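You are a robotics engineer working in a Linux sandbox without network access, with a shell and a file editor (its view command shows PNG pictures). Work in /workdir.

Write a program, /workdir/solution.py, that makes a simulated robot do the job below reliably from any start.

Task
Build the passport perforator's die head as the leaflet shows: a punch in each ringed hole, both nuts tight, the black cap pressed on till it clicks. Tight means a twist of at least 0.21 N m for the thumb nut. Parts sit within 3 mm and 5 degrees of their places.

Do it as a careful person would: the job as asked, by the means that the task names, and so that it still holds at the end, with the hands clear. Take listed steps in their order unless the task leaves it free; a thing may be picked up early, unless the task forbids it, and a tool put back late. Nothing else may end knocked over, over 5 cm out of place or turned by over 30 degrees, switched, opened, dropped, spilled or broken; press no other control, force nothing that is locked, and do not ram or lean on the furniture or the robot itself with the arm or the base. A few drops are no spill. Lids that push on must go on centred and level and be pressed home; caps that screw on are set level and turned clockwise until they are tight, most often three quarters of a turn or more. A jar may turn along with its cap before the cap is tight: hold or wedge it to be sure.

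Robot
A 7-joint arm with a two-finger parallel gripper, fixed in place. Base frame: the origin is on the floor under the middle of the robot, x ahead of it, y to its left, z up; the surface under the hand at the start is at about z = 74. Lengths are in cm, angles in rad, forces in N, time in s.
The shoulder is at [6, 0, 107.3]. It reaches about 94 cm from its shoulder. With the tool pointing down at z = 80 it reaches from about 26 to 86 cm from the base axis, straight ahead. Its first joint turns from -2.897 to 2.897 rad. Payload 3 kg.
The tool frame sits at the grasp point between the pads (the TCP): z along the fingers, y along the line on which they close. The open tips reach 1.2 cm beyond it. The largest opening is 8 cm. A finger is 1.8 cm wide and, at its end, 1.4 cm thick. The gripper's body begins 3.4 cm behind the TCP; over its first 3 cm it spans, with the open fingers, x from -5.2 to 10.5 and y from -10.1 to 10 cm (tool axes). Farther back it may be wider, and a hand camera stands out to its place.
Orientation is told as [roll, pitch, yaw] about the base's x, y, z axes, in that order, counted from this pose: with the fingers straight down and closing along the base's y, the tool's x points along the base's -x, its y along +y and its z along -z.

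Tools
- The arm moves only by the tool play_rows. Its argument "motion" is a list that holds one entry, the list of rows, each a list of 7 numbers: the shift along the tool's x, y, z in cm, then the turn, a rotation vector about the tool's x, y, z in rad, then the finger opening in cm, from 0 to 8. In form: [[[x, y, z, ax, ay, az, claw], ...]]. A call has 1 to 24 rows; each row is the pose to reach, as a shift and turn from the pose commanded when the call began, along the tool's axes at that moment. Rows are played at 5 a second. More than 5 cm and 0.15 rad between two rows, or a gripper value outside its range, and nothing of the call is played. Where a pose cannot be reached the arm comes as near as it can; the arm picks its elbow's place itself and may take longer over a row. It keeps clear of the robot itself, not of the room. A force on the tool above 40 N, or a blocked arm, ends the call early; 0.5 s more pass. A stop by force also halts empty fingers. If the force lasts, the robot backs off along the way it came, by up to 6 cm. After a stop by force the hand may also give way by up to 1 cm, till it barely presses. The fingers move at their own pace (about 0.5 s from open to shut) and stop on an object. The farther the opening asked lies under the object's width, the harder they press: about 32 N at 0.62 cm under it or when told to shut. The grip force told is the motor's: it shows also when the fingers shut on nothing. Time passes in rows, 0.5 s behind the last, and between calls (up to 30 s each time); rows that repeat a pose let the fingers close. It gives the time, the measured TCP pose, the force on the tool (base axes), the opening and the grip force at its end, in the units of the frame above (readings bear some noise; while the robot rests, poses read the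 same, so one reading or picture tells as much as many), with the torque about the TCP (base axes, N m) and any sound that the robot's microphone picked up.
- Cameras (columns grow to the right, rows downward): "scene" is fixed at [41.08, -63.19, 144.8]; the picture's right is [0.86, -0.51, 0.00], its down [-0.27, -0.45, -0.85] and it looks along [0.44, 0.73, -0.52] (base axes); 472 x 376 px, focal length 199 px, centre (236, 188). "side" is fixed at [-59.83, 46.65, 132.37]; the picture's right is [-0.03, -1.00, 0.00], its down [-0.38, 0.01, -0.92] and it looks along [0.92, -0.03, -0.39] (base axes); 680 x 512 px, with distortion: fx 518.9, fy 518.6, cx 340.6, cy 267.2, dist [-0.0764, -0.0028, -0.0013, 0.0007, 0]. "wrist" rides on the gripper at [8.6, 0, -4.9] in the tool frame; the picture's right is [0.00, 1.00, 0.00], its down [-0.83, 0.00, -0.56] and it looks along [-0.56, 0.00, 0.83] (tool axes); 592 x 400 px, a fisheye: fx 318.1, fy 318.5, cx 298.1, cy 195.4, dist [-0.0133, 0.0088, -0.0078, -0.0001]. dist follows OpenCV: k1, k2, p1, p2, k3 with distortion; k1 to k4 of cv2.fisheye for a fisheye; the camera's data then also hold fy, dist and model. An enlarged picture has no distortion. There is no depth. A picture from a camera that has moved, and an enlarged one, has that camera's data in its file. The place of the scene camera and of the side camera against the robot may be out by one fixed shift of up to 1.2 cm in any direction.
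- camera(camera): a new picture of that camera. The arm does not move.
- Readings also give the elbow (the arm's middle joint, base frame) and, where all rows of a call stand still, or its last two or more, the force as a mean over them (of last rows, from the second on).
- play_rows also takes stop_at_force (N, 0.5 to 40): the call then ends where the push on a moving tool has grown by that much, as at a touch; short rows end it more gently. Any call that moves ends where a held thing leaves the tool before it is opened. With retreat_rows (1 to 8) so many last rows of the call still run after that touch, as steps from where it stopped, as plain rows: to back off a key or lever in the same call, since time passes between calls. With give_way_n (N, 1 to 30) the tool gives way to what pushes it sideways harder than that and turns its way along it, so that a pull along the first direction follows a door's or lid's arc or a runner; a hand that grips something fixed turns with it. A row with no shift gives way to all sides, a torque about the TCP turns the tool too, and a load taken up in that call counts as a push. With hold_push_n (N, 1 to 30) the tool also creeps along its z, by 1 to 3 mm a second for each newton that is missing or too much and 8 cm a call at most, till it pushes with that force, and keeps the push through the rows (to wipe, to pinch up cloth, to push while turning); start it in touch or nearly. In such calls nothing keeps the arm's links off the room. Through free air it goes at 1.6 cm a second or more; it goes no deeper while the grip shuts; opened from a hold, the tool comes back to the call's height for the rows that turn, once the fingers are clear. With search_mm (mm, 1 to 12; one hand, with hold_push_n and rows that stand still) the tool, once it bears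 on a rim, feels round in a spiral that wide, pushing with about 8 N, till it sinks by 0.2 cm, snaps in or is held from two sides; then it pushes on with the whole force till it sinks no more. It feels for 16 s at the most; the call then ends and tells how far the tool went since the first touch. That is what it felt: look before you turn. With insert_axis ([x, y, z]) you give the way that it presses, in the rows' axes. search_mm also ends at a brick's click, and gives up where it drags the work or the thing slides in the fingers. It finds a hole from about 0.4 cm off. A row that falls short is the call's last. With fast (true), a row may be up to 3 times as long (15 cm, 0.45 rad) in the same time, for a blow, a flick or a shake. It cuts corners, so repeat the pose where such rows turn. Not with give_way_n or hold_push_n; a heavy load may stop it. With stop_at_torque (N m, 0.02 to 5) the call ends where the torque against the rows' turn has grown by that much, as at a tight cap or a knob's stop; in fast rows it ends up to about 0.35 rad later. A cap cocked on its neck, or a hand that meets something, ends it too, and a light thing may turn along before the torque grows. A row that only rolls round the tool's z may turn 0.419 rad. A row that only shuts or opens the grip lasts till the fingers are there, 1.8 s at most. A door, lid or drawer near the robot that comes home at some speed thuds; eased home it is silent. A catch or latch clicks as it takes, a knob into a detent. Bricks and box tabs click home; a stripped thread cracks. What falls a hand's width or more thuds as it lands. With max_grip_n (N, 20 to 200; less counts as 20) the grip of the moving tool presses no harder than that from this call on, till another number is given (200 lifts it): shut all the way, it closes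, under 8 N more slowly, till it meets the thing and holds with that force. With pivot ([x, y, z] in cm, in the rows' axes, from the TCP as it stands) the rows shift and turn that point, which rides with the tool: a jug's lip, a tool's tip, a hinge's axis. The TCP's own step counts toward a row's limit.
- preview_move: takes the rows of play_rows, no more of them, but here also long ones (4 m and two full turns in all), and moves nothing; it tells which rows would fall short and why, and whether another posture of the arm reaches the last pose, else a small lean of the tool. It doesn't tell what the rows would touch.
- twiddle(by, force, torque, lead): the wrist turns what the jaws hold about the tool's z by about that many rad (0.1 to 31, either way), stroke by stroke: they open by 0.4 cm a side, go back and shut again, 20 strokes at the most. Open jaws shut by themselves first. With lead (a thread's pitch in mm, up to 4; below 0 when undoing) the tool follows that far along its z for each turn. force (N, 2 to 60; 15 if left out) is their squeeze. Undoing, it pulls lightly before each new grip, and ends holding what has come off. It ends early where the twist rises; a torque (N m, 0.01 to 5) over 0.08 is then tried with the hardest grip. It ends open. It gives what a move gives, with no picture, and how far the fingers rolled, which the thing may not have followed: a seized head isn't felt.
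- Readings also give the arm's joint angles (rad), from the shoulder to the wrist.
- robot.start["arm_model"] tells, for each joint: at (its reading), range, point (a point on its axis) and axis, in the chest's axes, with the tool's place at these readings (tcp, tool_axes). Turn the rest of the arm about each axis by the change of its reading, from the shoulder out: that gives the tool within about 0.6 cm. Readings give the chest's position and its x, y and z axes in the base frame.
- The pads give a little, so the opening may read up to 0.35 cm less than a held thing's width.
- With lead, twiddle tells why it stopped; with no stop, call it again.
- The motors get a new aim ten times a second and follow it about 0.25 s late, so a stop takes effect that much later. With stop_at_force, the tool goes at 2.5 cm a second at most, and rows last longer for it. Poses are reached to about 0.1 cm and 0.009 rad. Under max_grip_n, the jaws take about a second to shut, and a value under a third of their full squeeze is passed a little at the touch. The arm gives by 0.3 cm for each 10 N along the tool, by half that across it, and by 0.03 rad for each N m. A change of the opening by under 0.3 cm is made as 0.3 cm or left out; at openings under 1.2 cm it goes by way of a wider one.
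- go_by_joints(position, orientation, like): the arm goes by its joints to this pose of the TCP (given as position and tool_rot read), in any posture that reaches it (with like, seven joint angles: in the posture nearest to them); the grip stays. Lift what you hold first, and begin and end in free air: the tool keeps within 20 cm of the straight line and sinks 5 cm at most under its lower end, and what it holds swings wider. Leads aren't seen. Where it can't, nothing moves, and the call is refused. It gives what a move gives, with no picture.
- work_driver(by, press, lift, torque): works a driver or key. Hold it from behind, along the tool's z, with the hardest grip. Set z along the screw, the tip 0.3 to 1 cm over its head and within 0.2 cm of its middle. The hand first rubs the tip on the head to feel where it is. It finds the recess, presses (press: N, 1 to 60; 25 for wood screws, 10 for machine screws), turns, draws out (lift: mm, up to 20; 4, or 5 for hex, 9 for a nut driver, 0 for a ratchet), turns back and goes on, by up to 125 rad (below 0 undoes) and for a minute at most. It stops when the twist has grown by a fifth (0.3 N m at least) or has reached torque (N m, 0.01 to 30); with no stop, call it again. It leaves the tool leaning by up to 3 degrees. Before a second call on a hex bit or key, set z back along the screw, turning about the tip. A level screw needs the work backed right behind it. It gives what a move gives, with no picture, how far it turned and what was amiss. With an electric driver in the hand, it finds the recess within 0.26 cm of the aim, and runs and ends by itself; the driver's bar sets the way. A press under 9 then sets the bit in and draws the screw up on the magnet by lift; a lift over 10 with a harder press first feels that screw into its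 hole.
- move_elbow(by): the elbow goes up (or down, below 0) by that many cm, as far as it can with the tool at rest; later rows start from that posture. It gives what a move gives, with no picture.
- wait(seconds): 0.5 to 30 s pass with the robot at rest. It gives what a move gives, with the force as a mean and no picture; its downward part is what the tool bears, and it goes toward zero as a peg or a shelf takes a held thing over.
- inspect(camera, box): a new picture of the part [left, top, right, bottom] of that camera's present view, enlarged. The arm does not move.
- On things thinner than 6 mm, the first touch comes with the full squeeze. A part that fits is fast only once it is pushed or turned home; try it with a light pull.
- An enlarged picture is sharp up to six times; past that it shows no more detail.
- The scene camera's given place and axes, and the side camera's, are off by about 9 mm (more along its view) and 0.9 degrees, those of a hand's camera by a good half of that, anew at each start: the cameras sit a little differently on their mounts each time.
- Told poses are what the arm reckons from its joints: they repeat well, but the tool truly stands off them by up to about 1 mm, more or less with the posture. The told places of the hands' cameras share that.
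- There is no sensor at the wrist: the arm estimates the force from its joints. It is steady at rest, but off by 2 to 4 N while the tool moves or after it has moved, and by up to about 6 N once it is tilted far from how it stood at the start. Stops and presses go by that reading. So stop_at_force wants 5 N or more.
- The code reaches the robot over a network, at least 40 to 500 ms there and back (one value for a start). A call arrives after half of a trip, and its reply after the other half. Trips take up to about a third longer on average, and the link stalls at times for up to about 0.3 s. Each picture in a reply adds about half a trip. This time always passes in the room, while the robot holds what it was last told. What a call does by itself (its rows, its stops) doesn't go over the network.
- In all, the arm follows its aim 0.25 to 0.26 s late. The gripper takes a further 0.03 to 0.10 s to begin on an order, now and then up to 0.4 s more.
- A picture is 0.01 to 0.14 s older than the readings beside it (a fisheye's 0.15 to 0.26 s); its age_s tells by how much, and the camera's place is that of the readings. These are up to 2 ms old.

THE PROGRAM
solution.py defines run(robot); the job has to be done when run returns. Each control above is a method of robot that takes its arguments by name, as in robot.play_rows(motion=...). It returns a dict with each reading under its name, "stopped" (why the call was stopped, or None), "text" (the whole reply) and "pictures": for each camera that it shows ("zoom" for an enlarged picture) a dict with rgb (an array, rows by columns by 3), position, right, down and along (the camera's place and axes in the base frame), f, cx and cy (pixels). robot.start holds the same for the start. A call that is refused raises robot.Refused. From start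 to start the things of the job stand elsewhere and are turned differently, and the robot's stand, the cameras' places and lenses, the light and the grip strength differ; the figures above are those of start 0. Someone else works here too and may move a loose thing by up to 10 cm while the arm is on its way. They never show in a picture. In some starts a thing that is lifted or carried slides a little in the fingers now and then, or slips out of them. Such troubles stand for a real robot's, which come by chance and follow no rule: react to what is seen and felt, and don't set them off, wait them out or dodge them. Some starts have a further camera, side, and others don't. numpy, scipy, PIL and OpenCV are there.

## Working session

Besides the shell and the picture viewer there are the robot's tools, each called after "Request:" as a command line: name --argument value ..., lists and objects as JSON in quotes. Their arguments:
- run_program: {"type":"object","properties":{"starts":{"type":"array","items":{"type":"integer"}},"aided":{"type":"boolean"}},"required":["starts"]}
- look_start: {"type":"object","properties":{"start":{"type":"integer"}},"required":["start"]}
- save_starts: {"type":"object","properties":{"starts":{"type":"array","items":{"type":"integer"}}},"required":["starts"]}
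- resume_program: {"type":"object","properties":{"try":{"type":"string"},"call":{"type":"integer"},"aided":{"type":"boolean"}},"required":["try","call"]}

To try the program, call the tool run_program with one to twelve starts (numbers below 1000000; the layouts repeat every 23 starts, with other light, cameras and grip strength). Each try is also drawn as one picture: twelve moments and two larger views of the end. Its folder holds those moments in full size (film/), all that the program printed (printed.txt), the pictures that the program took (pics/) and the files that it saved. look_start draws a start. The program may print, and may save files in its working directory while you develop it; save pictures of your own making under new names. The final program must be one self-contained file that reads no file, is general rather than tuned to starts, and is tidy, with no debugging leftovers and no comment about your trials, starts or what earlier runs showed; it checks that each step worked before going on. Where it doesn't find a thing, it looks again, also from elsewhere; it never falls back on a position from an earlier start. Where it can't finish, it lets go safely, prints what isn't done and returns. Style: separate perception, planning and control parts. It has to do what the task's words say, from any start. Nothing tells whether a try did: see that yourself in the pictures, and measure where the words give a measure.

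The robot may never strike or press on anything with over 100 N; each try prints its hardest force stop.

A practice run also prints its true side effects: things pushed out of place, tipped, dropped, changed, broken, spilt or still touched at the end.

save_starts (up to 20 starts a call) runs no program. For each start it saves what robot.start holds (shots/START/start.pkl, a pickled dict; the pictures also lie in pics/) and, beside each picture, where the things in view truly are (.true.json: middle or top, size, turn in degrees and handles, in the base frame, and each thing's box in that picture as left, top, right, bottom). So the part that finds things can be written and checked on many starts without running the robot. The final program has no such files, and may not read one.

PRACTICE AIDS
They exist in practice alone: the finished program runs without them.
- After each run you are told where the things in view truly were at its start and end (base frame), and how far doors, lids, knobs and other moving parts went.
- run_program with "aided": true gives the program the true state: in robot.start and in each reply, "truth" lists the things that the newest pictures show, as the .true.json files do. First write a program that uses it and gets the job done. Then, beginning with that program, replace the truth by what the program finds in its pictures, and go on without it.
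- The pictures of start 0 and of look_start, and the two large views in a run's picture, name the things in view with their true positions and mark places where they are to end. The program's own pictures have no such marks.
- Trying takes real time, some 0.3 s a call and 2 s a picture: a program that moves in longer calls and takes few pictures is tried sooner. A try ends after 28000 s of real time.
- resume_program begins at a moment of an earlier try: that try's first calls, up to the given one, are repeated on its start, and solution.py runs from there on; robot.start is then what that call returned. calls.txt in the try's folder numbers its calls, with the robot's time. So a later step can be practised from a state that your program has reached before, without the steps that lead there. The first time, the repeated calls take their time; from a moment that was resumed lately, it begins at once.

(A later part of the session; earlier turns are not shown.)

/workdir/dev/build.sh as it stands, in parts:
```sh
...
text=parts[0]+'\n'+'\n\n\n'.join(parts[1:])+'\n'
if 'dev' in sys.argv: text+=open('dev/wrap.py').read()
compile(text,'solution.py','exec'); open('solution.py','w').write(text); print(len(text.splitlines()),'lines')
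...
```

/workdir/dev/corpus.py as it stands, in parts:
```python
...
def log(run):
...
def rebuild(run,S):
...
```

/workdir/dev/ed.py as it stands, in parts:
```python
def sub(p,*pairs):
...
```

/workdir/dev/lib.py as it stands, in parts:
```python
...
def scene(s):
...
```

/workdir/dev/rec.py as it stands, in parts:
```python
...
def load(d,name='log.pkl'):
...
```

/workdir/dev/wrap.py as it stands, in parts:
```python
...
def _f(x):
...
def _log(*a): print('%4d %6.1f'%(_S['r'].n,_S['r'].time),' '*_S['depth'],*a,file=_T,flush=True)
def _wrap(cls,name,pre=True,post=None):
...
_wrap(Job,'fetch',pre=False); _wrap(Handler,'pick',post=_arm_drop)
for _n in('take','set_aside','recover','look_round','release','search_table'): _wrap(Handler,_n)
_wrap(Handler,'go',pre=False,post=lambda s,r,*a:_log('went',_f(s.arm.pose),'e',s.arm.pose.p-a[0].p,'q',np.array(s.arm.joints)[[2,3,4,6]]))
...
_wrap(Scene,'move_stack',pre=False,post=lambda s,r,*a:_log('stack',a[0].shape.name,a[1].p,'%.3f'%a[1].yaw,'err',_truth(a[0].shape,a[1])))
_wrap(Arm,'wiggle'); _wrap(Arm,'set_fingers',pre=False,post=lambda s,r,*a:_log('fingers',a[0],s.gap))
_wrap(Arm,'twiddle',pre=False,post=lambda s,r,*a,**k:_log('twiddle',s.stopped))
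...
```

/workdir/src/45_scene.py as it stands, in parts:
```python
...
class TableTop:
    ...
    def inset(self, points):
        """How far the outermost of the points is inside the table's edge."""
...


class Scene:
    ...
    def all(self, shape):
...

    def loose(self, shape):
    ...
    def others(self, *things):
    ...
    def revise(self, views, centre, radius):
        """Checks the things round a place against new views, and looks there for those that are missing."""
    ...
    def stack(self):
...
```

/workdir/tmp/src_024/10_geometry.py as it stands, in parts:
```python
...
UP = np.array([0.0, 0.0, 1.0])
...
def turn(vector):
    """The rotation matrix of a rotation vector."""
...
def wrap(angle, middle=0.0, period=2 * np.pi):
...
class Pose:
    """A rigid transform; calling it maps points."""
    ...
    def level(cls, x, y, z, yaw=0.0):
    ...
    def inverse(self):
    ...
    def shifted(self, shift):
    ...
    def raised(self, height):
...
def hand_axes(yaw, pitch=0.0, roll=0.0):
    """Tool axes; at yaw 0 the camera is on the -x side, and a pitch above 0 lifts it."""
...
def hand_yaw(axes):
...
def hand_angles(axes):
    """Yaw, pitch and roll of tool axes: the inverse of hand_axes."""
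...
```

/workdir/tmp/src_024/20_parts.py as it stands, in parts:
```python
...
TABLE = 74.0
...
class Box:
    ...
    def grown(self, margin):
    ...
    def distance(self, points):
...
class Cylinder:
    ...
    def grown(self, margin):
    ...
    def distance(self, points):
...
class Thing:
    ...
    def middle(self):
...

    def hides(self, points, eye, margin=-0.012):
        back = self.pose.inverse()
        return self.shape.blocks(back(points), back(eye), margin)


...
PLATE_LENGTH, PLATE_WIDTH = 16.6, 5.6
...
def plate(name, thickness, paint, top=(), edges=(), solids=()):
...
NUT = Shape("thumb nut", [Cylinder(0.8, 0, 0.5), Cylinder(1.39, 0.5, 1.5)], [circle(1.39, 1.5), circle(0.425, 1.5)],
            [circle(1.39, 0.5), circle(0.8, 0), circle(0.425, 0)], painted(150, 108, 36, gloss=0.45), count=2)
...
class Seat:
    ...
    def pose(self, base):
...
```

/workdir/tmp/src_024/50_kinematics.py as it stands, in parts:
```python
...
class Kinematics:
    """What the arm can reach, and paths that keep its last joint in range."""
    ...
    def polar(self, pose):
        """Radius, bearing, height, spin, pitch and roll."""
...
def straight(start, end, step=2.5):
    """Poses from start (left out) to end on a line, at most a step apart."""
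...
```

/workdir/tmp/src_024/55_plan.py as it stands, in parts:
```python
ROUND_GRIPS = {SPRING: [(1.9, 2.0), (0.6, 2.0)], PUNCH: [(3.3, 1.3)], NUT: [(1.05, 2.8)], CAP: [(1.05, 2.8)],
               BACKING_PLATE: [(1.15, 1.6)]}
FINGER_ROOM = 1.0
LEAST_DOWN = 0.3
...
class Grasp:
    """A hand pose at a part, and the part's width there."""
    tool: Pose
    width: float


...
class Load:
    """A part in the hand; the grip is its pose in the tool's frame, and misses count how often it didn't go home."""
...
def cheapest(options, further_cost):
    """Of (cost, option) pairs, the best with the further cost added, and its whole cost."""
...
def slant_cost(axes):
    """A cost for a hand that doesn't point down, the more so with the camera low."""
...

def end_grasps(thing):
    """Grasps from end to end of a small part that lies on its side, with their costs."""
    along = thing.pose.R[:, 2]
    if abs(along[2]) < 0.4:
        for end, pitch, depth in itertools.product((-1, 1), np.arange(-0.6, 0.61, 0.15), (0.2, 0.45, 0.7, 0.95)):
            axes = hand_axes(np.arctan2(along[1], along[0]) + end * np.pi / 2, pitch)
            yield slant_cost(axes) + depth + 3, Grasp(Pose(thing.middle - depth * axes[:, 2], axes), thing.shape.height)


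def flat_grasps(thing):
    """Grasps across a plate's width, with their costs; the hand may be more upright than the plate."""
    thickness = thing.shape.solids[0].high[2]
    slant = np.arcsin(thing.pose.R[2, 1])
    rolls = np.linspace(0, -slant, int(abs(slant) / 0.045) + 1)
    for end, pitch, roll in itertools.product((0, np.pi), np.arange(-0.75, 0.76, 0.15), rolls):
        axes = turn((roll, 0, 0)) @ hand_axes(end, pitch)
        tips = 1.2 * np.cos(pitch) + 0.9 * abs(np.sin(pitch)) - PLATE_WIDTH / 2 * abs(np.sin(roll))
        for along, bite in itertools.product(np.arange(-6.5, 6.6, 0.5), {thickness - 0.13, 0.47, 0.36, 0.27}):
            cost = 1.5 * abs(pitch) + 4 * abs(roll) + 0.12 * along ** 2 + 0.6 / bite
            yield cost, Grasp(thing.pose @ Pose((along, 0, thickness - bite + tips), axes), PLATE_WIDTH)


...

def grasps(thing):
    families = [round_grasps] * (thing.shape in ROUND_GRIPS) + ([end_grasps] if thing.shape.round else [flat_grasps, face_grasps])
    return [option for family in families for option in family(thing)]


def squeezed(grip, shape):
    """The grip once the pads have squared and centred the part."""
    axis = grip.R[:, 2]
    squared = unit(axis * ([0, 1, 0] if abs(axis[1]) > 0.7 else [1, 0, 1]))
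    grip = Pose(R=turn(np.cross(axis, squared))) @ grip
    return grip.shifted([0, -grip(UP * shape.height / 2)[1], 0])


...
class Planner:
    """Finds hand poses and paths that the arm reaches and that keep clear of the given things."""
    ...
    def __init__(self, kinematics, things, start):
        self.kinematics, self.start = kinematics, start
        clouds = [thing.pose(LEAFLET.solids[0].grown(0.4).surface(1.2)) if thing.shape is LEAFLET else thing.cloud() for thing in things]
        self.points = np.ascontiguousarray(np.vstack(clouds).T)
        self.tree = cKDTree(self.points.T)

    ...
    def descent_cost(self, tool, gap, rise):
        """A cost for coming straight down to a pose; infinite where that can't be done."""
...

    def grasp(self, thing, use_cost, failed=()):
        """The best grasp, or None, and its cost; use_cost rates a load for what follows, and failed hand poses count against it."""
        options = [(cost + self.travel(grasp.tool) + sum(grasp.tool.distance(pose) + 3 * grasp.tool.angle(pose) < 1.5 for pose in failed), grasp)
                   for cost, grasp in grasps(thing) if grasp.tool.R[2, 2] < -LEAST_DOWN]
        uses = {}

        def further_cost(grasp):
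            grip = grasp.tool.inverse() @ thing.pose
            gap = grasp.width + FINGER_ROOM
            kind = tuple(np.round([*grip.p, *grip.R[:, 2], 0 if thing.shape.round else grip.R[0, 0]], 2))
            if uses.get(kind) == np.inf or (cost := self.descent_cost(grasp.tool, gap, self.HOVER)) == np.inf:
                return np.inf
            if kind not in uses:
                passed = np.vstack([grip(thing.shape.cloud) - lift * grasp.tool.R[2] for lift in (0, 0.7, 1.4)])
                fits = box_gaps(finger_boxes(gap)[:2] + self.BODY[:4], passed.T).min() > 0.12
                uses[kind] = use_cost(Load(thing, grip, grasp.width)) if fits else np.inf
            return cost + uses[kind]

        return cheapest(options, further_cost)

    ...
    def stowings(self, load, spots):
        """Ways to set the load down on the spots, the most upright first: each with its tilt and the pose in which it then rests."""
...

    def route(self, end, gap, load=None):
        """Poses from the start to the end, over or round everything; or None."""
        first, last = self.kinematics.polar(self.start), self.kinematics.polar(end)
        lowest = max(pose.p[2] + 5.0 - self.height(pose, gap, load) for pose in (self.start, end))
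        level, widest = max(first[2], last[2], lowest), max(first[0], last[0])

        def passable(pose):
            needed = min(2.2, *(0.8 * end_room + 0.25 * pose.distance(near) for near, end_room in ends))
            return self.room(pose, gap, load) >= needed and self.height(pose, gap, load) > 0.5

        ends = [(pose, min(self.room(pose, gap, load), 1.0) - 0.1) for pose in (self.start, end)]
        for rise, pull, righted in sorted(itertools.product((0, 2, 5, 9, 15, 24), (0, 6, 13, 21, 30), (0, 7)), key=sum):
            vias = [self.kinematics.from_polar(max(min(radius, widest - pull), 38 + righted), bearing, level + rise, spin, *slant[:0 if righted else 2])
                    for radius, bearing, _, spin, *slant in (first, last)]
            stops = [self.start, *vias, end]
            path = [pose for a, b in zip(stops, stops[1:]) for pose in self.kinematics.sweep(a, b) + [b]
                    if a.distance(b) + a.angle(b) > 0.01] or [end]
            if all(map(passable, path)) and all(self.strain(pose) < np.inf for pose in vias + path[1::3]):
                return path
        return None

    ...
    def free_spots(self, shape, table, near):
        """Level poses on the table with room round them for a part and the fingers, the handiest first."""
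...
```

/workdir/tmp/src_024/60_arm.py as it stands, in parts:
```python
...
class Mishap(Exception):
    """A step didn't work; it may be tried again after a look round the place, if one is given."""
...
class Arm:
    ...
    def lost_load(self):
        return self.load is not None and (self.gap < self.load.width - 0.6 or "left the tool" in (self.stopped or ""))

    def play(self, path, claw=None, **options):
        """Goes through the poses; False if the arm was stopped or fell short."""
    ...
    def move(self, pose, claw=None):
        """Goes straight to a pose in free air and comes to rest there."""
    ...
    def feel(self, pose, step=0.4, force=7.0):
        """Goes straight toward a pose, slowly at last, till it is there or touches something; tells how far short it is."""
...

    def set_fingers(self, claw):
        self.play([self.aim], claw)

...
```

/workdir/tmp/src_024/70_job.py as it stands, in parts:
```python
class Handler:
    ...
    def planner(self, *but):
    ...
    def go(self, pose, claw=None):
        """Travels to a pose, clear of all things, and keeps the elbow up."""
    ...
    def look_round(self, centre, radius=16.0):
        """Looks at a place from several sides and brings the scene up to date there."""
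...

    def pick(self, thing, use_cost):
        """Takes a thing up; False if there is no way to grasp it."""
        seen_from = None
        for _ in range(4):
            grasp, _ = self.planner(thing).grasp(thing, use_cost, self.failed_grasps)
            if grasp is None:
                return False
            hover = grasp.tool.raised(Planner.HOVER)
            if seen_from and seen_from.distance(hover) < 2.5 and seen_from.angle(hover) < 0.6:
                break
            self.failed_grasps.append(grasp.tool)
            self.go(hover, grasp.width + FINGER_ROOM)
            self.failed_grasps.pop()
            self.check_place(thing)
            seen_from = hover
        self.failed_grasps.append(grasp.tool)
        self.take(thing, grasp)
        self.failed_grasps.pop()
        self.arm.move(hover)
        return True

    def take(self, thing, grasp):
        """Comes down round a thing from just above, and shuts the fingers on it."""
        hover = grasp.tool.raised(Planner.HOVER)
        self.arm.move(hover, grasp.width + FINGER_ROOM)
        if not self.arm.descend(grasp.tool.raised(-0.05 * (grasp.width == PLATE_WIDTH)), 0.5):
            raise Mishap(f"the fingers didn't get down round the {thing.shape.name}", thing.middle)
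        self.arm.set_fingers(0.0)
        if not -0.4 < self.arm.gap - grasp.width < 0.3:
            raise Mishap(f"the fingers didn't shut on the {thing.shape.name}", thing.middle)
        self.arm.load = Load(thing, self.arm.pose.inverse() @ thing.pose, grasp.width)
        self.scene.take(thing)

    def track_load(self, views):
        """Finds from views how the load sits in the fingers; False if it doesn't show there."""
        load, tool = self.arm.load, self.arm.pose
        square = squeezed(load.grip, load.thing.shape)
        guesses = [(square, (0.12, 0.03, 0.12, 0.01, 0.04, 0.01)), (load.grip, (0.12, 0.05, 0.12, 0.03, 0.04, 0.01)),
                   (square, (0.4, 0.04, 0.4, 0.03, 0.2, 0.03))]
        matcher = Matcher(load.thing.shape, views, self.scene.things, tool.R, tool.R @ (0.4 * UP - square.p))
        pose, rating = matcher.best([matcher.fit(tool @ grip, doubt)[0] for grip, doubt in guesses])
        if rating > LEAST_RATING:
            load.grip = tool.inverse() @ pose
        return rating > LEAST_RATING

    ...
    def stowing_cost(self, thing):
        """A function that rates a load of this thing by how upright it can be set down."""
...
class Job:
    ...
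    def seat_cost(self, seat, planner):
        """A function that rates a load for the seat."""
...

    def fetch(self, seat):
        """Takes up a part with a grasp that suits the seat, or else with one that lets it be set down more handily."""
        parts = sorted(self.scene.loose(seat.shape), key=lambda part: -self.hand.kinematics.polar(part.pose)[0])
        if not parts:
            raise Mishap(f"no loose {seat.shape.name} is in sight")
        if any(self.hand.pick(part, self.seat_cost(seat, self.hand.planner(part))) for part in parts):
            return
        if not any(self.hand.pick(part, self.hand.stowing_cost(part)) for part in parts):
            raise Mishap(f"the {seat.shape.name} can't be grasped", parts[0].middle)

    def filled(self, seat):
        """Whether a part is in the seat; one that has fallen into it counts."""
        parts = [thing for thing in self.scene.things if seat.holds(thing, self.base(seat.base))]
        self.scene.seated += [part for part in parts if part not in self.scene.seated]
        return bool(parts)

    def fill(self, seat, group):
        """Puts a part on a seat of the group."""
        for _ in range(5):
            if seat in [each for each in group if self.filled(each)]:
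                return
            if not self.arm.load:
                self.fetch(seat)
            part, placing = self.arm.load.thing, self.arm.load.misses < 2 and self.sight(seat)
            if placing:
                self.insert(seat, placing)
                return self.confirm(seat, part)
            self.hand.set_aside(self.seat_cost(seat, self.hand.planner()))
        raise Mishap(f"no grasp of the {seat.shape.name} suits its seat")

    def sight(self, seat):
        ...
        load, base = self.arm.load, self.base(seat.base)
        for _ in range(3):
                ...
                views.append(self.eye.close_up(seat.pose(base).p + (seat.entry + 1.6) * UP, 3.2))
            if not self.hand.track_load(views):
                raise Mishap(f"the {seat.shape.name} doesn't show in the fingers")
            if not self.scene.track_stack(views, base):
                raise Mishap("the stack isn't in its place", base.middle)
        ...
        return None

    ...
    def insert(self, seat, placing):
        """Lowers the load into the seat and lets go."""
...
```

View /workdir/tmp/a.png

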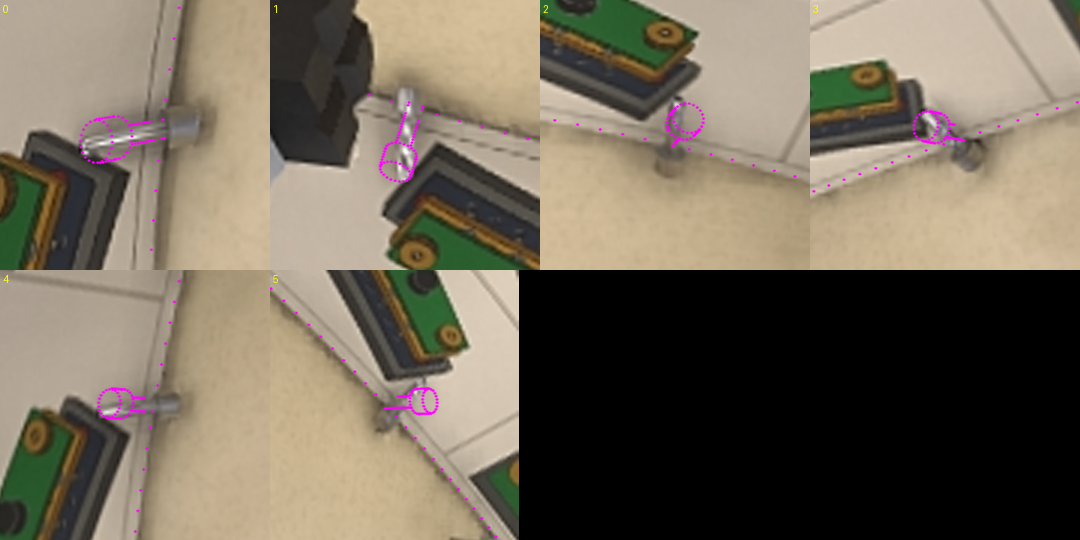

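```bash
cd /workdir && python - <<'E'
import sys; sys.path.insert(0,'dev')
from ed import *
between('src/55_plan.py','def end_grasps(thing):','def flat_grasps(thing):','''def rough_grasps(thing):
    """Grasps from any side, to take a small part out from between others, with their costs."""
    cloud, axis = thing.cloud(), thing.pose.R[:, 2]
    first = np.arctan2(axis[1], axis[0])
    for skew, pitch in itertools.product(np.arange(24) * np.pi / 12, np.arange(-0.6, 0.61, 0.2)):
        axes, ahead = hand_axes(first + skew, pitch), hand_axes(first + skew)[:, 0]
        lowest = cloud[:, 2].min() + 1.2 * np.cos(pitch) + 0.9 * abs(np.sin(pitch))
        for aside, lift in itertools.product(np.arange(-1.6, 1.61, 0.4), (0.08, 0.3, 0.6)):
            tool = Pose((*(thing.middle + aside * ahead - 0.7 * axes[:, 2])[:2], lowest + lift), axes)
            x, y, z = tool.inverse()(cloud).T
            between, pinched = y[abs(x) < 1.0], y[(abs(x) < 0.75) & (z < 1.0)]
            if len(pinched) > 0.08 * len(y) and np.ptp(pinched) > 0.8 * np.ptp(between):
                cost = 9 + slant_cost(axes) - 3 * len(pinched) / len(y) + 1.5 * abs(np.sin(2 * skew)) * np.hypot(*axis[:2])
                yield cost, Grasp(tool.shifted(axes[:, 1] * (between.min() + between.max()) / 2), np.ptp(between), rough=True)


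''')
between('src/55_plan.py','def grasps(thing):','def squeezed(','''def grasps(thing, rough=False):
    """All grasps of a part, with their costs; the rough ones only if asked for."""
    families = [round_grasps] * (thing.shape in ROUND_GRIPS) + ([rough_grasps] * rough if thing.shape.round else [flat_grasps, face_grasps])
    return [(cost, grasp) for family in families for cost, grasp in family(thing) if grasp.tool.R[2, 2] < -LEAST_DOWN]


''')
sub('src/55_plan.py',
('''    """A hand pose at a part, and the part's width there."""
    tool: Pose
    width: float
''','''    """A hand pose at a part, and the part's width there; in a rough grasp the part may turn between the pads."""
    tool: Pose
    width: float
    rough: bool = False

    def fits(self, gap):
        """Whether fingers that have shut to this gap hold the part."""
        return (0.25 if self.rough else self.width - 0.4) < gap < self.width + 0.3
'''),
('''        self.kinematics, self.start = kinematics, start
''','''        self.kinematics, self.things, self.start = kinematics, things, start
'''),
('''    def grasp(self, thing, use_cost, failed=()):''','''    def grasp(self, thing, use_cost, failed=(), rough=False):'''),
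('''for cost, grasp in grasps(thing) if grasp.tool.R[2, 2] < -LEAST_DOWN]''','''for cost, grasp in grasps(thing, rough)]'''),
('''    def route(self, end, gap, load=None):''','''    def slides(self, plate, table):
        """Shifts that bring a plate to where it lies flat and can be grasped, with their costs; small things may be pushed aside."""
        flat = Thing(plate.shape, Pose.level(*plate.middle[:2], TABLE, plate.pose.yaw))
        handiest = [grasp.tool for _, grasp in sorted(flat_grasps(flat), key=lambda option: option[0])[:80:2]]
        for heading in flat.pose.yaw + np.arange(16) * np.pi / 8:
            met = set()
            for length in np.arange(1.0, 14.1):
                shift = length * turn(heading * UP)[:, 0]
                met |= {thing for thing in self.things if thing.reached(plate.pose(plate.shape.core) + shift, 0.15)}
                if not all(thing.shape.round for thing in met) or table.inset(flat.cloud() + shift) < 0:
                    break
                if not any(thing.reached(flat.cloud() + shift, -0.2) for thing in self.things if thing not in met) and any(
                        self.descent_cost(tool.shifted(shift), PLATE_WIDTH + 2 * FINGER_ROOM, self.HOVER) < np.inf for tool in handiest):
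                    yield 0.2 * length + 2 * len(met), shift
                    break

    def dragging(self, plate, table):
        """The best way to drag a plate free with the shut fingers on it, or None: their pose and the shift."""
        cloud = plate.cloud()
        top = cloud[np.linalg.norm((cloud - plate.middle)[:, :2], axis=1) < 1.3][:, 2].max()
        touches = [Pose((*plate.middle[:2], top), hand_axes(plate.pose.yaw + yaw, pitch)) @ Pose(-1.3 * UP)
                   for yaw in np.arange(8) * np.pi / 4 for pitch in (0, -0.25, 0.25, -0.5, 0.5)]
        options = [(cost + slant_cost(tool.R), (tool, shift)) for cost, shift in self.slides(plate, table) for tool in touches]

        def further_cost(option):
            tool, shift = option
            sunken = shift + (TABLE + plate.shape.height - top) * UP
            return sum(self.descent_cost(tool.shifted(way), 0, self.HOVER) for way in (0, shift / 2, sunken)) / 3

        return cheapest(options, further_cost)[0]

    def route(self, end, gap, load=None):'''))
sub('src/20_parts.py',('''    def hides(self, points, eye, margin=-0.012):''','''    def reached(self, points, depth):
        """Whether any of the points lies that deep in the thing."""
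        local = self.pose.inverse()(points)
        return any(solid.grown(-depth).distance(local).min() == 0 for solid in self.shape.solids)

    def hides(self, points, eye, margin=-0.012):'''))
sub('src/60_arm.py',
('self.gap < self.load.width - 0.6 or','self.gap < self.load.width / 2 or'),
('''    def set_fingers(self, claw):''','''    def wipe(self, shift, push):
        """Presses on what is under the fingers and goes along by the shift."""
        self.play([self.aim] * 3 + straight(self.aim, self.aim.shifted(shift), 0.25), hold_push_n=push)
        self.aim = self.pose

    def set_fingers(self, claw):'''))
sub('src/70_job.py',
('''    def pick(self, thing, use_cost):
        """Takes a thing up; False if there is no way to grasp it."""''','''    def pick(self, thing, use_cost, rough=False):
        """Takes a thing up; False if there is no way to grasp it."""'''),
('use_cost, self.failed_grasps)','use_cost, self.failed_grasps, rough)'),
('''        if not -0.4 < self.arm.gap - grasp.width < 0.3:''','''        if not grasp.fits(self.arm.gap):'''),
('''        self.arm.load = Load(thing, self.arm.pose.inverse() @ thing.pose, grasp.width)
        self.scene.take(thing)
''','''        self.arm.load = Load(thing, self.arm.pose.inverse() @ thing.pose, min(grasp.width, self.arm.gap + 0.4))
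        self.scene.take(thing)

    def drag_free(self, plate):
        """Drags a plate away from what it leans on or lies against, if there is a way, and looks where it is then."""
        way = self.planner(plate).dragging(plate, self.scene.table)
        if way is None:
            raise Mishap(f"the {plate.shape.name} can't be grasped", plate.middle)
        tool, shift = way
        self.go(tool.raised(Planner.HOVER), 0.0)
        self.arm.feel(tool.raised(-1.0), 0.25)
        self.arm.wipe(shift, 14)
        self.arm.move(self.arm.aim.raised(Planner.HOVER))
        self.look_round(plate.middle + shift)
'''),
('''        square = squeezed(load.grip, load.thing.shape)
''','''        square = squeezed(load.grip, load.thing.shape)
'''),
('''                   (square, (0.4, 0.04, 0.4, 0.03, 0.2, 0.03))]
''','''                   (square, (0.4, 0.04, 0.4, 0.03, 0.2, 0.03))]
        if load.thing.shape is NUT:
            guesses.append((square @ Pose(2 * UP, turn((np.pi, 0, 0))), guesses[0][1]))
'''),
('''            if not self.hand.track_load(views):
''','''            if not self.hand.track_load(views):
                load.misses += 1
'''),
('''            if not self.arm.load:
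                self.fetch(seat)
            part, placing''','''            if not self.arm.load and not self.fetch(seat):
                continue
            part, placing'''))
between('src/70_job.py','    def fetch(self, seat):','    def filled(self, seat):','''    def fetch(self, seat):
        """Takes up a part for the seat, first one that has landed on the stack; False if one had to be dragged free first."""
        parts = sorted(self.scene.loose(seat.shape), key=lambda part: -self.hand.kinematics.polar(part.pose)[0])
        if not parts:
            raise Mishap(f"no loose {seat.shape.name} is in sight")
        strays = [part for part in parts if len(parts) > 1 and part.middle[2] > TABLE + 2.5]
        if self.pick_any(strays, seat) or self.pick_any(parts, seat):
            return True
        if seat.shape.round:
            raise Mishap(f"the {seat.shape.name} can't be grasped", parts[0].middle)
        self.hand.drag_free(parts[0])
        return False

    def pick_any(self, parts, seat):
        """Takes up one of the parts with a grasp that suits the seat, or else with one that lets it be set down more handily."""
        return (any(self.hand.pick(part, self.seat_cost(seat, self.hand.planner(part))) for part in parts)
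                or any(self.hand.pick(part, self.hand.stowing_cost(part), rough=True) for part in parts))

''')
sub('dev/wrap.py',("for _n in('take','set_aside',","for _n in('take','drag_free','set_aside',"),("_wrap(Arm,'wiggle');","_wrap(Arm,'wipe',post=lambda s,r,*a:_log('wiped',_f(s.pose),s.stopped)); _wrap(Arm,'wiggle');"))
E
cat > tmp/p7.py <<'E'
"plans for the fallen parts after revise states: RUN:n (the state after call n)"
import sys; sys.path.insert(0,'/workdir/dev')
from corpus import *
for a in sys.argv[1:]:
    run,n=a.split(':'); S=next(s for s in rec.load('/workdir/runs/'+run,'states.pkl') if s['n']>=int(n) and s['kind']=='revise'); sc,V,T,m=rebuild(run,S); sc.revise(V,S['centre'],S['radius']); k=Kinematics(log(run)[0][2]); aim=Pose(*S['aim'])
    for th in [t for t in sc.things if t not in sc.seated and t.shape.paint and t.pose.tilt>.3]:
        t0=time.time(); P=Planner(k,sc.others(th),aim); spots=list(itertools.islice(P.free_spots(th.shape,sc.table,th.middle),0,40,8))
        g,c=P.grasp(th,lambda L:next((3*r for r,*_ in P.stowings(L,spots[:1])),np.inf),(),True); sh=sc.stack()[0].pose
        o=g and 'w%.1f rough%d c%.1f yaw%.2f p%.2f part in tool %s'%(g.width,g.rough,c,wrap(hand_yaw(g.tool.R)-sh.yaw),hand_angles(g.tool.R)[1],g.tool.inverse()(th.middle).round(1))
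        if not g and not th.shape.round: w=P.dragging(th,sc.table); o=w and 'drag %s %s shift %s'%(sh.inverse()(w[0].p),np.round(hand_angles(w[0].R),2),sh.R.T@w[1])
        print(a,th.shape.name,sh.inverse()(th.middle).round(1),(sh.R.T@th.pose.R[:,2]).round(1),'->',o,'%.0fs'%(time.time()-t0),flush=True)
E
export OMP_NUM_THREADS=1; python tmp/p7.py 024_start11:110 024_start12:58 024_start10:172 024_start10:276 & python tmp/p7.py 024_start7:141 024_start7:186 024_start7:408; wait
```

```text
024_start7:141 punch [-4.2 -0.7  6.4] [-0.5  0.9  0.1] -> w3.9 rough1 c12.2 yaw-2.66 p0.00 part in tool [0. 0. 1.] 8s
024_start11:110 spring [-1.8 -5.5  1. ] [-0.8 -0.6 -0. ] -> w3.2 rough1 c13.9 yaw1.64 p0.00 part in tool [-0.4 -0.   0.5] 4s
024_start7:186 punch [-4.5  2.2  6.4] [1.  0.  0.1] -> w1.3 rough0 c8.2 yaw-0.11 p0.65 part in tool [1. 0. 2.] 2s
024_start12:58 die plate [0.1 6.6 1.2] [-0.   0.3  0.9] -> drag [0.102 6.611 3.193] [0.51 0.   0.  ] shift [9.235 3.835 0.015] 2s
024_start7:186 punch [-3.7 -0.5  6.4] [-0.5  0.8  0.1] -> w1.5 rough1 c17.5 yaw-0.22 p0.00 part in tool [1.2 0.8 0.8] 1s
024_start7:408 punch [-3.5 -0.9  6.4] [-0.6  0.8  0.1] -> None 1s
024_start10:172 punch [  9.6 -15.4   0.6] [ 0.1 -1.   0.1] -> w3.9 rough1 c11.9 yaw-3.07 p0.00 part in tool [-0. -0.  1.] 2s
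024_start7:408 punch [-10.2   0.3   0.6] [-0.3 -1.   0.1] -> w1.5 rough1 c18.4 yaw0.24 p-0.20 part in tool [-1.5  1.2  1.2] 1s
024_start7:408 punch [ 1.8 -5.2  0.6] [ 0.8 -0.6  0.1] -> w1.9 rough1 c14.8 yaw1.77 p-0.20 part in tool [-1.1  0.8  1.4] 1s
024_start10:276 punch [  8.9 -13.    0.8] [ 0.2 -1.   0.1] -> w0.6 rough1 c13.5 yaw1.74 p0.00 part in tool [0.4 0.  1. ] 2s
```

```bash
cd /workdir && python - <<'E'
import sys; sys.path.insert(0,'dev')
import rec
for r in (7,10,11,12): print(r,[(s['kind'][:3],s['n'],s['step']) for s in rec.load('runs/024_start%d'%r,'states.pkl') if s['kind']=='recover'])
E
sed -n '56,60p' runs/024_start12/calls.txt | cut -c1-100; cat dev/rec.py
```

```text
7 [('rec', 42, 1), ('rec', 130, 5), ('rec', 166, 6), ('rec', 211, 7), ('rec', 281, 10), ('rec', 290, 10), ('rec', 349, 10), ('rec', 360, 10), ('rec', 369, 10), ('rec', 378, 10), ('rec', 399, 10)]
10 [('rec', 162, 7), ('rec', 266, 12), ('rec', 276, 12), ('rec', 285, 12), ('rec', 294, 12), ('rec', 303, 12), ('rec', 312, 12), ('rec', 321, 12)]
11 [('rec', 62, 2), ('rec', 99, 3), ('rec', 157, 3), ('rec', 215, 3), ('rec', 271, 3), ('rec', 329, 3), ('rec', 387, 3), ('rec', 443, 3)]
12 [('rec', 47, 1), ('rec', 58, 1), ('rec', 67, 1), ('rec', 76, 1), ('rec', 85, 1), ('rec', 94, 1), ('rec', 103, 1)]
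56 133.2 s camera
57 137.5 s play_rows
58 137.9 s camera
59 147.5 s play_rows
60 149.4 s play_rows
"dev only: records every call of a try (log.pkl, one pickle after the other)"
import pickle, time, cv2, numpy as np
def pack(r):
    r=dict(r); pics={}
    for k,p in (r.get('pictures') or {}).items():
        p=dict(p); p['rgb']=cv2.imencode('.png',np.ascontiguousarray(p['rgb']),[cv2.IMWRITE_PNG_COMPRESSION,1])[1]; pics[k]=p
    r['pictures']=pics; return r
def unpack(r):
    r=dict(r); r['pictures']={k:dict(p,rgb=cv2.imdecode(p['rgb'],1)) for k,p in r.get('pictures',{}).items()}; return r
def load(d,name='log.pkl'):
    out=[]
    with open(d+'/'+name,'rb') as f:
        while True:
            try: out.append(pickle.load(f))
            except (EOFError,pickle.UnpicklingError): return out
class Rec:
    def __init__(s,robot):
        s._r=robot; s.start=robot.start; s.Refused=robot.Refused; s._f=open('log.pkl','wb'); s.truth=robot.start.get('truth'); s.n=0; s.time=0; s._put('start',{},robot.start)
    def _put(s,n,kw,r): pickle.dump((n,kw,pack(r),time.time()),s._f); s._f.flush()
    def __getattr__(s,n):
        f=getattr(s._r,n)
        def call(**kw):
            s.n+=1
            try: r=f(**kw)
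            except s.Refused as e: s._put(n,kw,{'refused':str(e)}); raise
            s._put(n,kw,r); s.time=r.get('time',s.time); s.truth=r.get('truth',s.truth); return r
        return call
```

```bash
cd /workdir; ls; wc -l src/*; cat dev/cfg.json; cat dev/build.sh; cat dev/wrap.py
```

```text
dev
pics
runs
shots
solution.py
src
start0
tmp
     6 src/00_head.py
   111 src/10_geometry.py
   289 src/20_parts.py
   151 src/30_views.py
   184 src/35_fit.py
    99 src/40_detect.py
   283 src/45_scene.py
    86 src/50_kinematics.py
   312 src/55_plan.py
   129 src/60_arm.py
   481 src/70_job.py
  2131 total
{"drop":{},"range":[0,1.2],
 "1":{"stop":5},"6":{"stop":5},"8":{},"10":{"drop":{"thumb nut":0.6,"cap":0.8},"most":3},"21":{"drop":{"spring":0.8},"stop":5},
 "22":{"drop":{"thumb nut":0.5,"cap":0.8},"most":2},
 "7":{"drop":{"punch":0.4},"stop":14,"most":3},"11":{"drop":{"spring":0.8,"punch":0.3},"stop":14,"most":3},
 "12":{"drop":{"die plate":1,"punch holder":1,"backing plate":1},"range":[0.55,1.1],"stop":14},
 "15":{"drop":{"punch":0.4,"backing plate":1},"range":[0.55,1.1],"stop":14,"most":4}}
#!/bin/bash
# build.sh [dev]  -> solution.py
cd /workdir
python - "$@" <<'PY'
import glob,sys
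parts=[open(f).read().strip('\n') for f in sorted(glob.glob('src/[0-9]*.py'))]
text=parts[0]+'\n'+'\n\n\n'.join(parts[1:])+'\n'
if 'dev' in sys.argv: text+=open('dev/wrap.py').read()
compile(text,'solution.py','exec'); open('solution.py','w').write(text); print(len(text.splitlines()),'lines')
PY

# ---------------- dev wrapper (not part of the final program) ----------------
import sys as _sys, time as _time, traceback as _tb, pickle as _pk, json as _js, os as _os
_sys.path.insert(0,'/workdir/dev')
import rec as _rec
np.set_printoptions(precision=2,suppress=True,linewidth=250)
cv2.setNumThreads(1)
_C=_js.load(open('/workdir/dev/cfg.json')); _C={**_C,**_C.get(_os.getcwd().split('start')[-1],{})}; _rng=np.random.default_rng(abs(hash(_os.getcwd()))%2**31)
_T=open('trace.txt','w'); _S={'r':None,'t':0,'depth':0,'fits':open('fits.pkl','wb'),'states':open('states.pkl','wb'),'drop':None,'prints':0,'drops':0}
_N={'stack':'die shoe','punch':'die punch','spring':'urethane spring','cap':'strike cap','plate rest':'die plate rest'}
_SH={s.name:s for s in (SHOE,BLOCK,REST,LEAFLET,*PLATES,SPRING,NUT,CAP,PUNCH)}
def _f(x):
    if isinstance(x,Pose): return '%s/%s'%(x.p,np.array(hand_angles(x.R)) if x.R[2,2]<-.3 else turn_vector(x.R))
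    if isinstance(x,Thing): return '%s@%s'%(x.shape.name,x.pose.p)+('T%.2f'%x.pose.tilt if x.pose.tilt>.05 else '')
    if isinstance(x,Seat): return '%s%s'%(x.shape.name,np.array(x.place))
    if isinstance(x,Placing): return 'drop %.2f %s'%(x.drop,_f(x.goal))
    if isinstance(x,Grasp): return 'w%.1f %s'%(x.width,_f(x.tool))
    if isinstance(x,float): return '%.2f'%x
    if isinstance(x,list): return '%dv'%len(x) if x and isinstance(x[0],View) else ''
    if callable(x): return '.'
    return str(x)[:60]
def _log(*a): print('%4d %6.1f'%(_S['r'].n,_S['r'].time),' '*_S['depth'],*a,file=_T,flush=True)
def _wrap(cls,name,pre=True,post=None):
    f=getattr(cls,name)
    def g(self,*a,**k):
        if pre: _log('>',name,*map(_f,a))
        _S['depth']+=1
        try: r=f(self,*a,**k)
        except Mishap as e:
            if not getattr(e,'seen',0): e.seen=1; _log('MISHAP',*e.args)
            raise
        finally: _S['depth']-=1
        if post: post(self,r,*a,**k)
        return r
    setattr(cls,name,g)
def _truth(shape,pose):
    mid=pose(UP*(4.5 if shape.height>8 else shape.height/2))
    c=[mid-x['centre'] for x in (_S['r'].truth or []) if x['name']==_N.get(shape.name,shape.name)]
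    return min(c,key=np.linalg.norm) if c else ''
_fit=Matcher.fit
def _fit2(self,pose,doubt):
    p,r=_fit(self,pose,doubt); f=_sys._getframe(1); caller=f.f_code.co_name
    if caller=='<listcomp>': caller=f.f_back.f_code.co_name
    if caller in('locate','still_there','track_stack','track_load'):
        _log({'still_there':'chk','track_load':'load'}.get(caller,'fit'),self.shape.name,'%.2f'%r,'d',p.p-pose.p,turn_vector(p.R@pose.R.T),'err',_truth(self.shape,p))
        _pk.dump(dict(n=_S['r'].n,caller=caller,shape=self.shape.name,views=[v.n for v in self.views],prior=(pose.p,pose.R),pose=(p.p,p.R),doubt=doubt,axes=self.axes,rating=r,others=[(t.shape.name,t.pose.p,t.pose.R) for t in self.others],mount=(self.views[0].mount.pose.p,self.views[0].mount.pose.R,self.views[0].mount.balance)),_S['fits']); _S['fits'].flush()
    return p,r
Matcher.fit=_fit2
_vi=View.__init__
def _vi2(self,*a): _vi(self,*a); self.n=_S['r'].n
View.__init__=_vi2
def _tt(t): return (t.shape.name,t.pose.p,t.pose.R)
def _dump(kind,**k):
    j=_S['job']; sc=j.scene; m=j.eye.mount; L=j.arm.load
    _pk.dump(dict(k,kind=kind,n=_S['r'].n,things=[_tt(t) for t in sc.things],seated=[sc.things.index(t) for t in sc.seated],table=sc.table and dict(vars(sc.table)),mount=(m.pose.p,m.pose.R,m.balance),
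        load=L and (_tt(L.thing),L.grip.p,L.grip.R,L.width),claw=j.arm.claw,aim=(j.arm.aim.p,j.arm.aim.R),middle=j.hand.middle_bearing,step=_S.get('step',0)),_S['states']); _S['states'].flush()
_rv=Scene.revise
def _rv2(self,views,centre,radius):
    _dump('revise',views=[v.n for v in views],centre=centre,radius=radius); old=list(self.things); _rv(self,views,centre,radius)
    _log('revised: gone',*[_f(t) for t in old if t not in self.things],'| new',*['%s err %s'%(_f(t),_truth(t.shape,t.pose)) for t in self.things if t not in old],'| missing',[s.name for s in self.missing()])
    for s in self.parts_missing(): _log('   truth',[(x['centre'],x['tilt']) for x in (_S['r'].truth or []) if x['name']==_N.get(s.name,s.name) and not any(np.linalg.norm(t.middle-x['centre'])<.6 for t in self.all(s))])
Scene.revise=_rv2
def _scene(self,r,*a,**k): _log('scene',len(self.things),'missing',[s.name for s in self.missing()],*[_f(t) for t in self.things])
def _arm_drop(s,r,thing,*a):
    if r and _rng.random()<_C.get('drop',{}).get(thing.shape.name,0) and _S['drops']<_C.get('most',99) and _S.get('last')!=_S['step']: _S['drop']=_rng.uniform(*_C.get('range',(0,1.2)))
_play=Arm.play
def _play2(self,path,claw=None,**k):
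    if _S['drop'] is not None and self.load and _sys._getframe(1).f_code.co_name=='go':
        u,_S['drop']=_S['drop'],None; _S['drops']+=1; _S['last']=_S['step']; n=min(len(path)-1,int(u*len(path))); a=max(0,n-12)
        if a: _play(self,path[:a])
        P=(path+[path[-1]]*4)[a:n+3]; steps=[self.aim.inverse()@p for p in P]
        self.read(self.robot.play_rows(motion=[[np.r_[s.p,turn_vector(s.R),0 if i<n-a else self.load.width+1.2].tolist() for i,s in enumerate(steps)]])); self.aim=self.pose
        _log('DROP',self.load.thing.shape.name,'u %.2f'%u,_f(path[n])); self.read(self.robot.play_rows(motion=[[[0]*7]])); raise Mishap('dropped on purpose')
    return _play(self,path,claw,**k)
Arm.play=_play2
for _n in('fill','run_down','tighten','press_cap','confirm','insert','strokes'): _wrap(Job,_n)
_wrap(Job,'sight',post=lambda s,r,*a:_log('=',_f(r),'grip',_f(s.arm.load.grip)))
_wrap(Job,'gauge',pre=False,post=lambda s,r,*a:_log('gauge %.2f'%r))
_wrap(Job,'fetch',pre=False); _wrap(Handler,'pick',post=_arm_drop)
for _n in('take','drag_free','set_aside','recover','look_round','release','search_table'): _wrap(Handler,_n)
_wrap(Handler,'go',pre=False,post=lambda s,r,*a:_log('went',_f(s.arm.pose),'e',s.arm.pose.p-a[0].p,'q',np.array(s.arm.joints)[[2,3,4,6]]))
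_wrap(Scene,'survey',pre=False,post=_scene); _wrap(Scene,'find_stack')
_wrap(Arm,'feel',pre=False,post=lambda s,r,*a:_log('feel e',s.pose.p-a[0].p,(s.stopped or '')[:50]))
_wrap(Arm,'line_up',pre=False,post=lambda s,r,*a:_log('lined',s.pose.p-a[0].p,turn_vector(s.pose.R@a[0].R.T)*10))
_wrap(Arm,'swing',pre=False,post=lambda s,r,*a:_log('swung') if _S['r'].n>45 else 0)
_wrap(Scene,'move_stack',pre=False,post=lambda s,r,*a:_log('stack',a[0].shape.name,a[1].p,'%.3f'%a[1].yaw,'err',_truth(a[0].shape,a[1])))
_wrap(Arm,'wipe',post=lambda s,r,*a:_log('wiped',_f(s.pose),s.stopped)); _wrap(Arm,'wiggle'); _wrap(Arm,'set_fingers',pre=False,post=lambda s,r,*a:_log('fingers',a[0],s.gap))
_wrap(Arm,'twiddle',pre=False,post=lambda s,r,*a,**k:_log('twiddle',s.stopped))
_rc=Handler.recover
def _rc2(self,place): _dump('recover',place=place); _S['drop']=None; return _rc(self,place)
Handler.recover=_rc2
_ps=Job.persist
def _ps2(self,step):
    if _S.get('step',0)>=_C.get('stop',99): raise Mishap('dev stop')
    _dump('step'); _ps(self,step); _S['step']=_S.get('step',0)+1
Job.persist=_ps2
def _restore(j,st):
    sc=j.scene; T=lambda n,p,R:Thing(_SH[n],Pose(p,R)); sc.things=[T(*t) for t in st['things']]; sc.seated=[sc.things[i] for i in st['seated']]
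    sc.table=TableTop.__new__(TableTop); vars(sc.table).update(st['table']); m=j.eye.mount; m.pose=Pose(*st['mount'][:2]); m.balance=st['mount'][2]
    j.arm.claw=st['claw']; j.arm.aim=Pose(*st['aim']); j.hand.middle_bearing=st['middle']; _S['step']=st['step']; rest=j.steps()[st['step']:]; j.steps=lambda:rest
    if st['load']: t,p,R,w=st['load']; j.arm.load=Load(T(*t),Pose(p,R),w); sc.held=[j.arm.load.thing]
    if st['kind']=='recover': j.hand.recover(st['place'])
def run(robot):
    _S['r']=r=_rec.Rec(robot); t=_time.time(); c=_time.process_time()
    try:
        st=None
        if _C.get('resume'):
            d='/workdir/runs/'+_C['resume']; st=[s for s in _rec.load(d,'states.pkl') if s['n']==_C['call'] and s['kind']!='revise'][0]
            r.start={**_pk.load(open(d+'/log.pkl','rb'))[2],**{k:v for k,v in r.start.items() if k!='arm_model'}}
        _S['job']=j=Job(r)
        if st: _restore(j,st)
        j.run()
    except Exception: print(_tb.format_exc()[-900:])
    print('calls %d sim %.0f real %.0f cpu %.0f drops %d'%(r.n,r.time,_time.time()-t,_time.process_time()-c,_S['drops']),'MB',__import__('resource').getrusage(0).ru_maxrss//1024)
```

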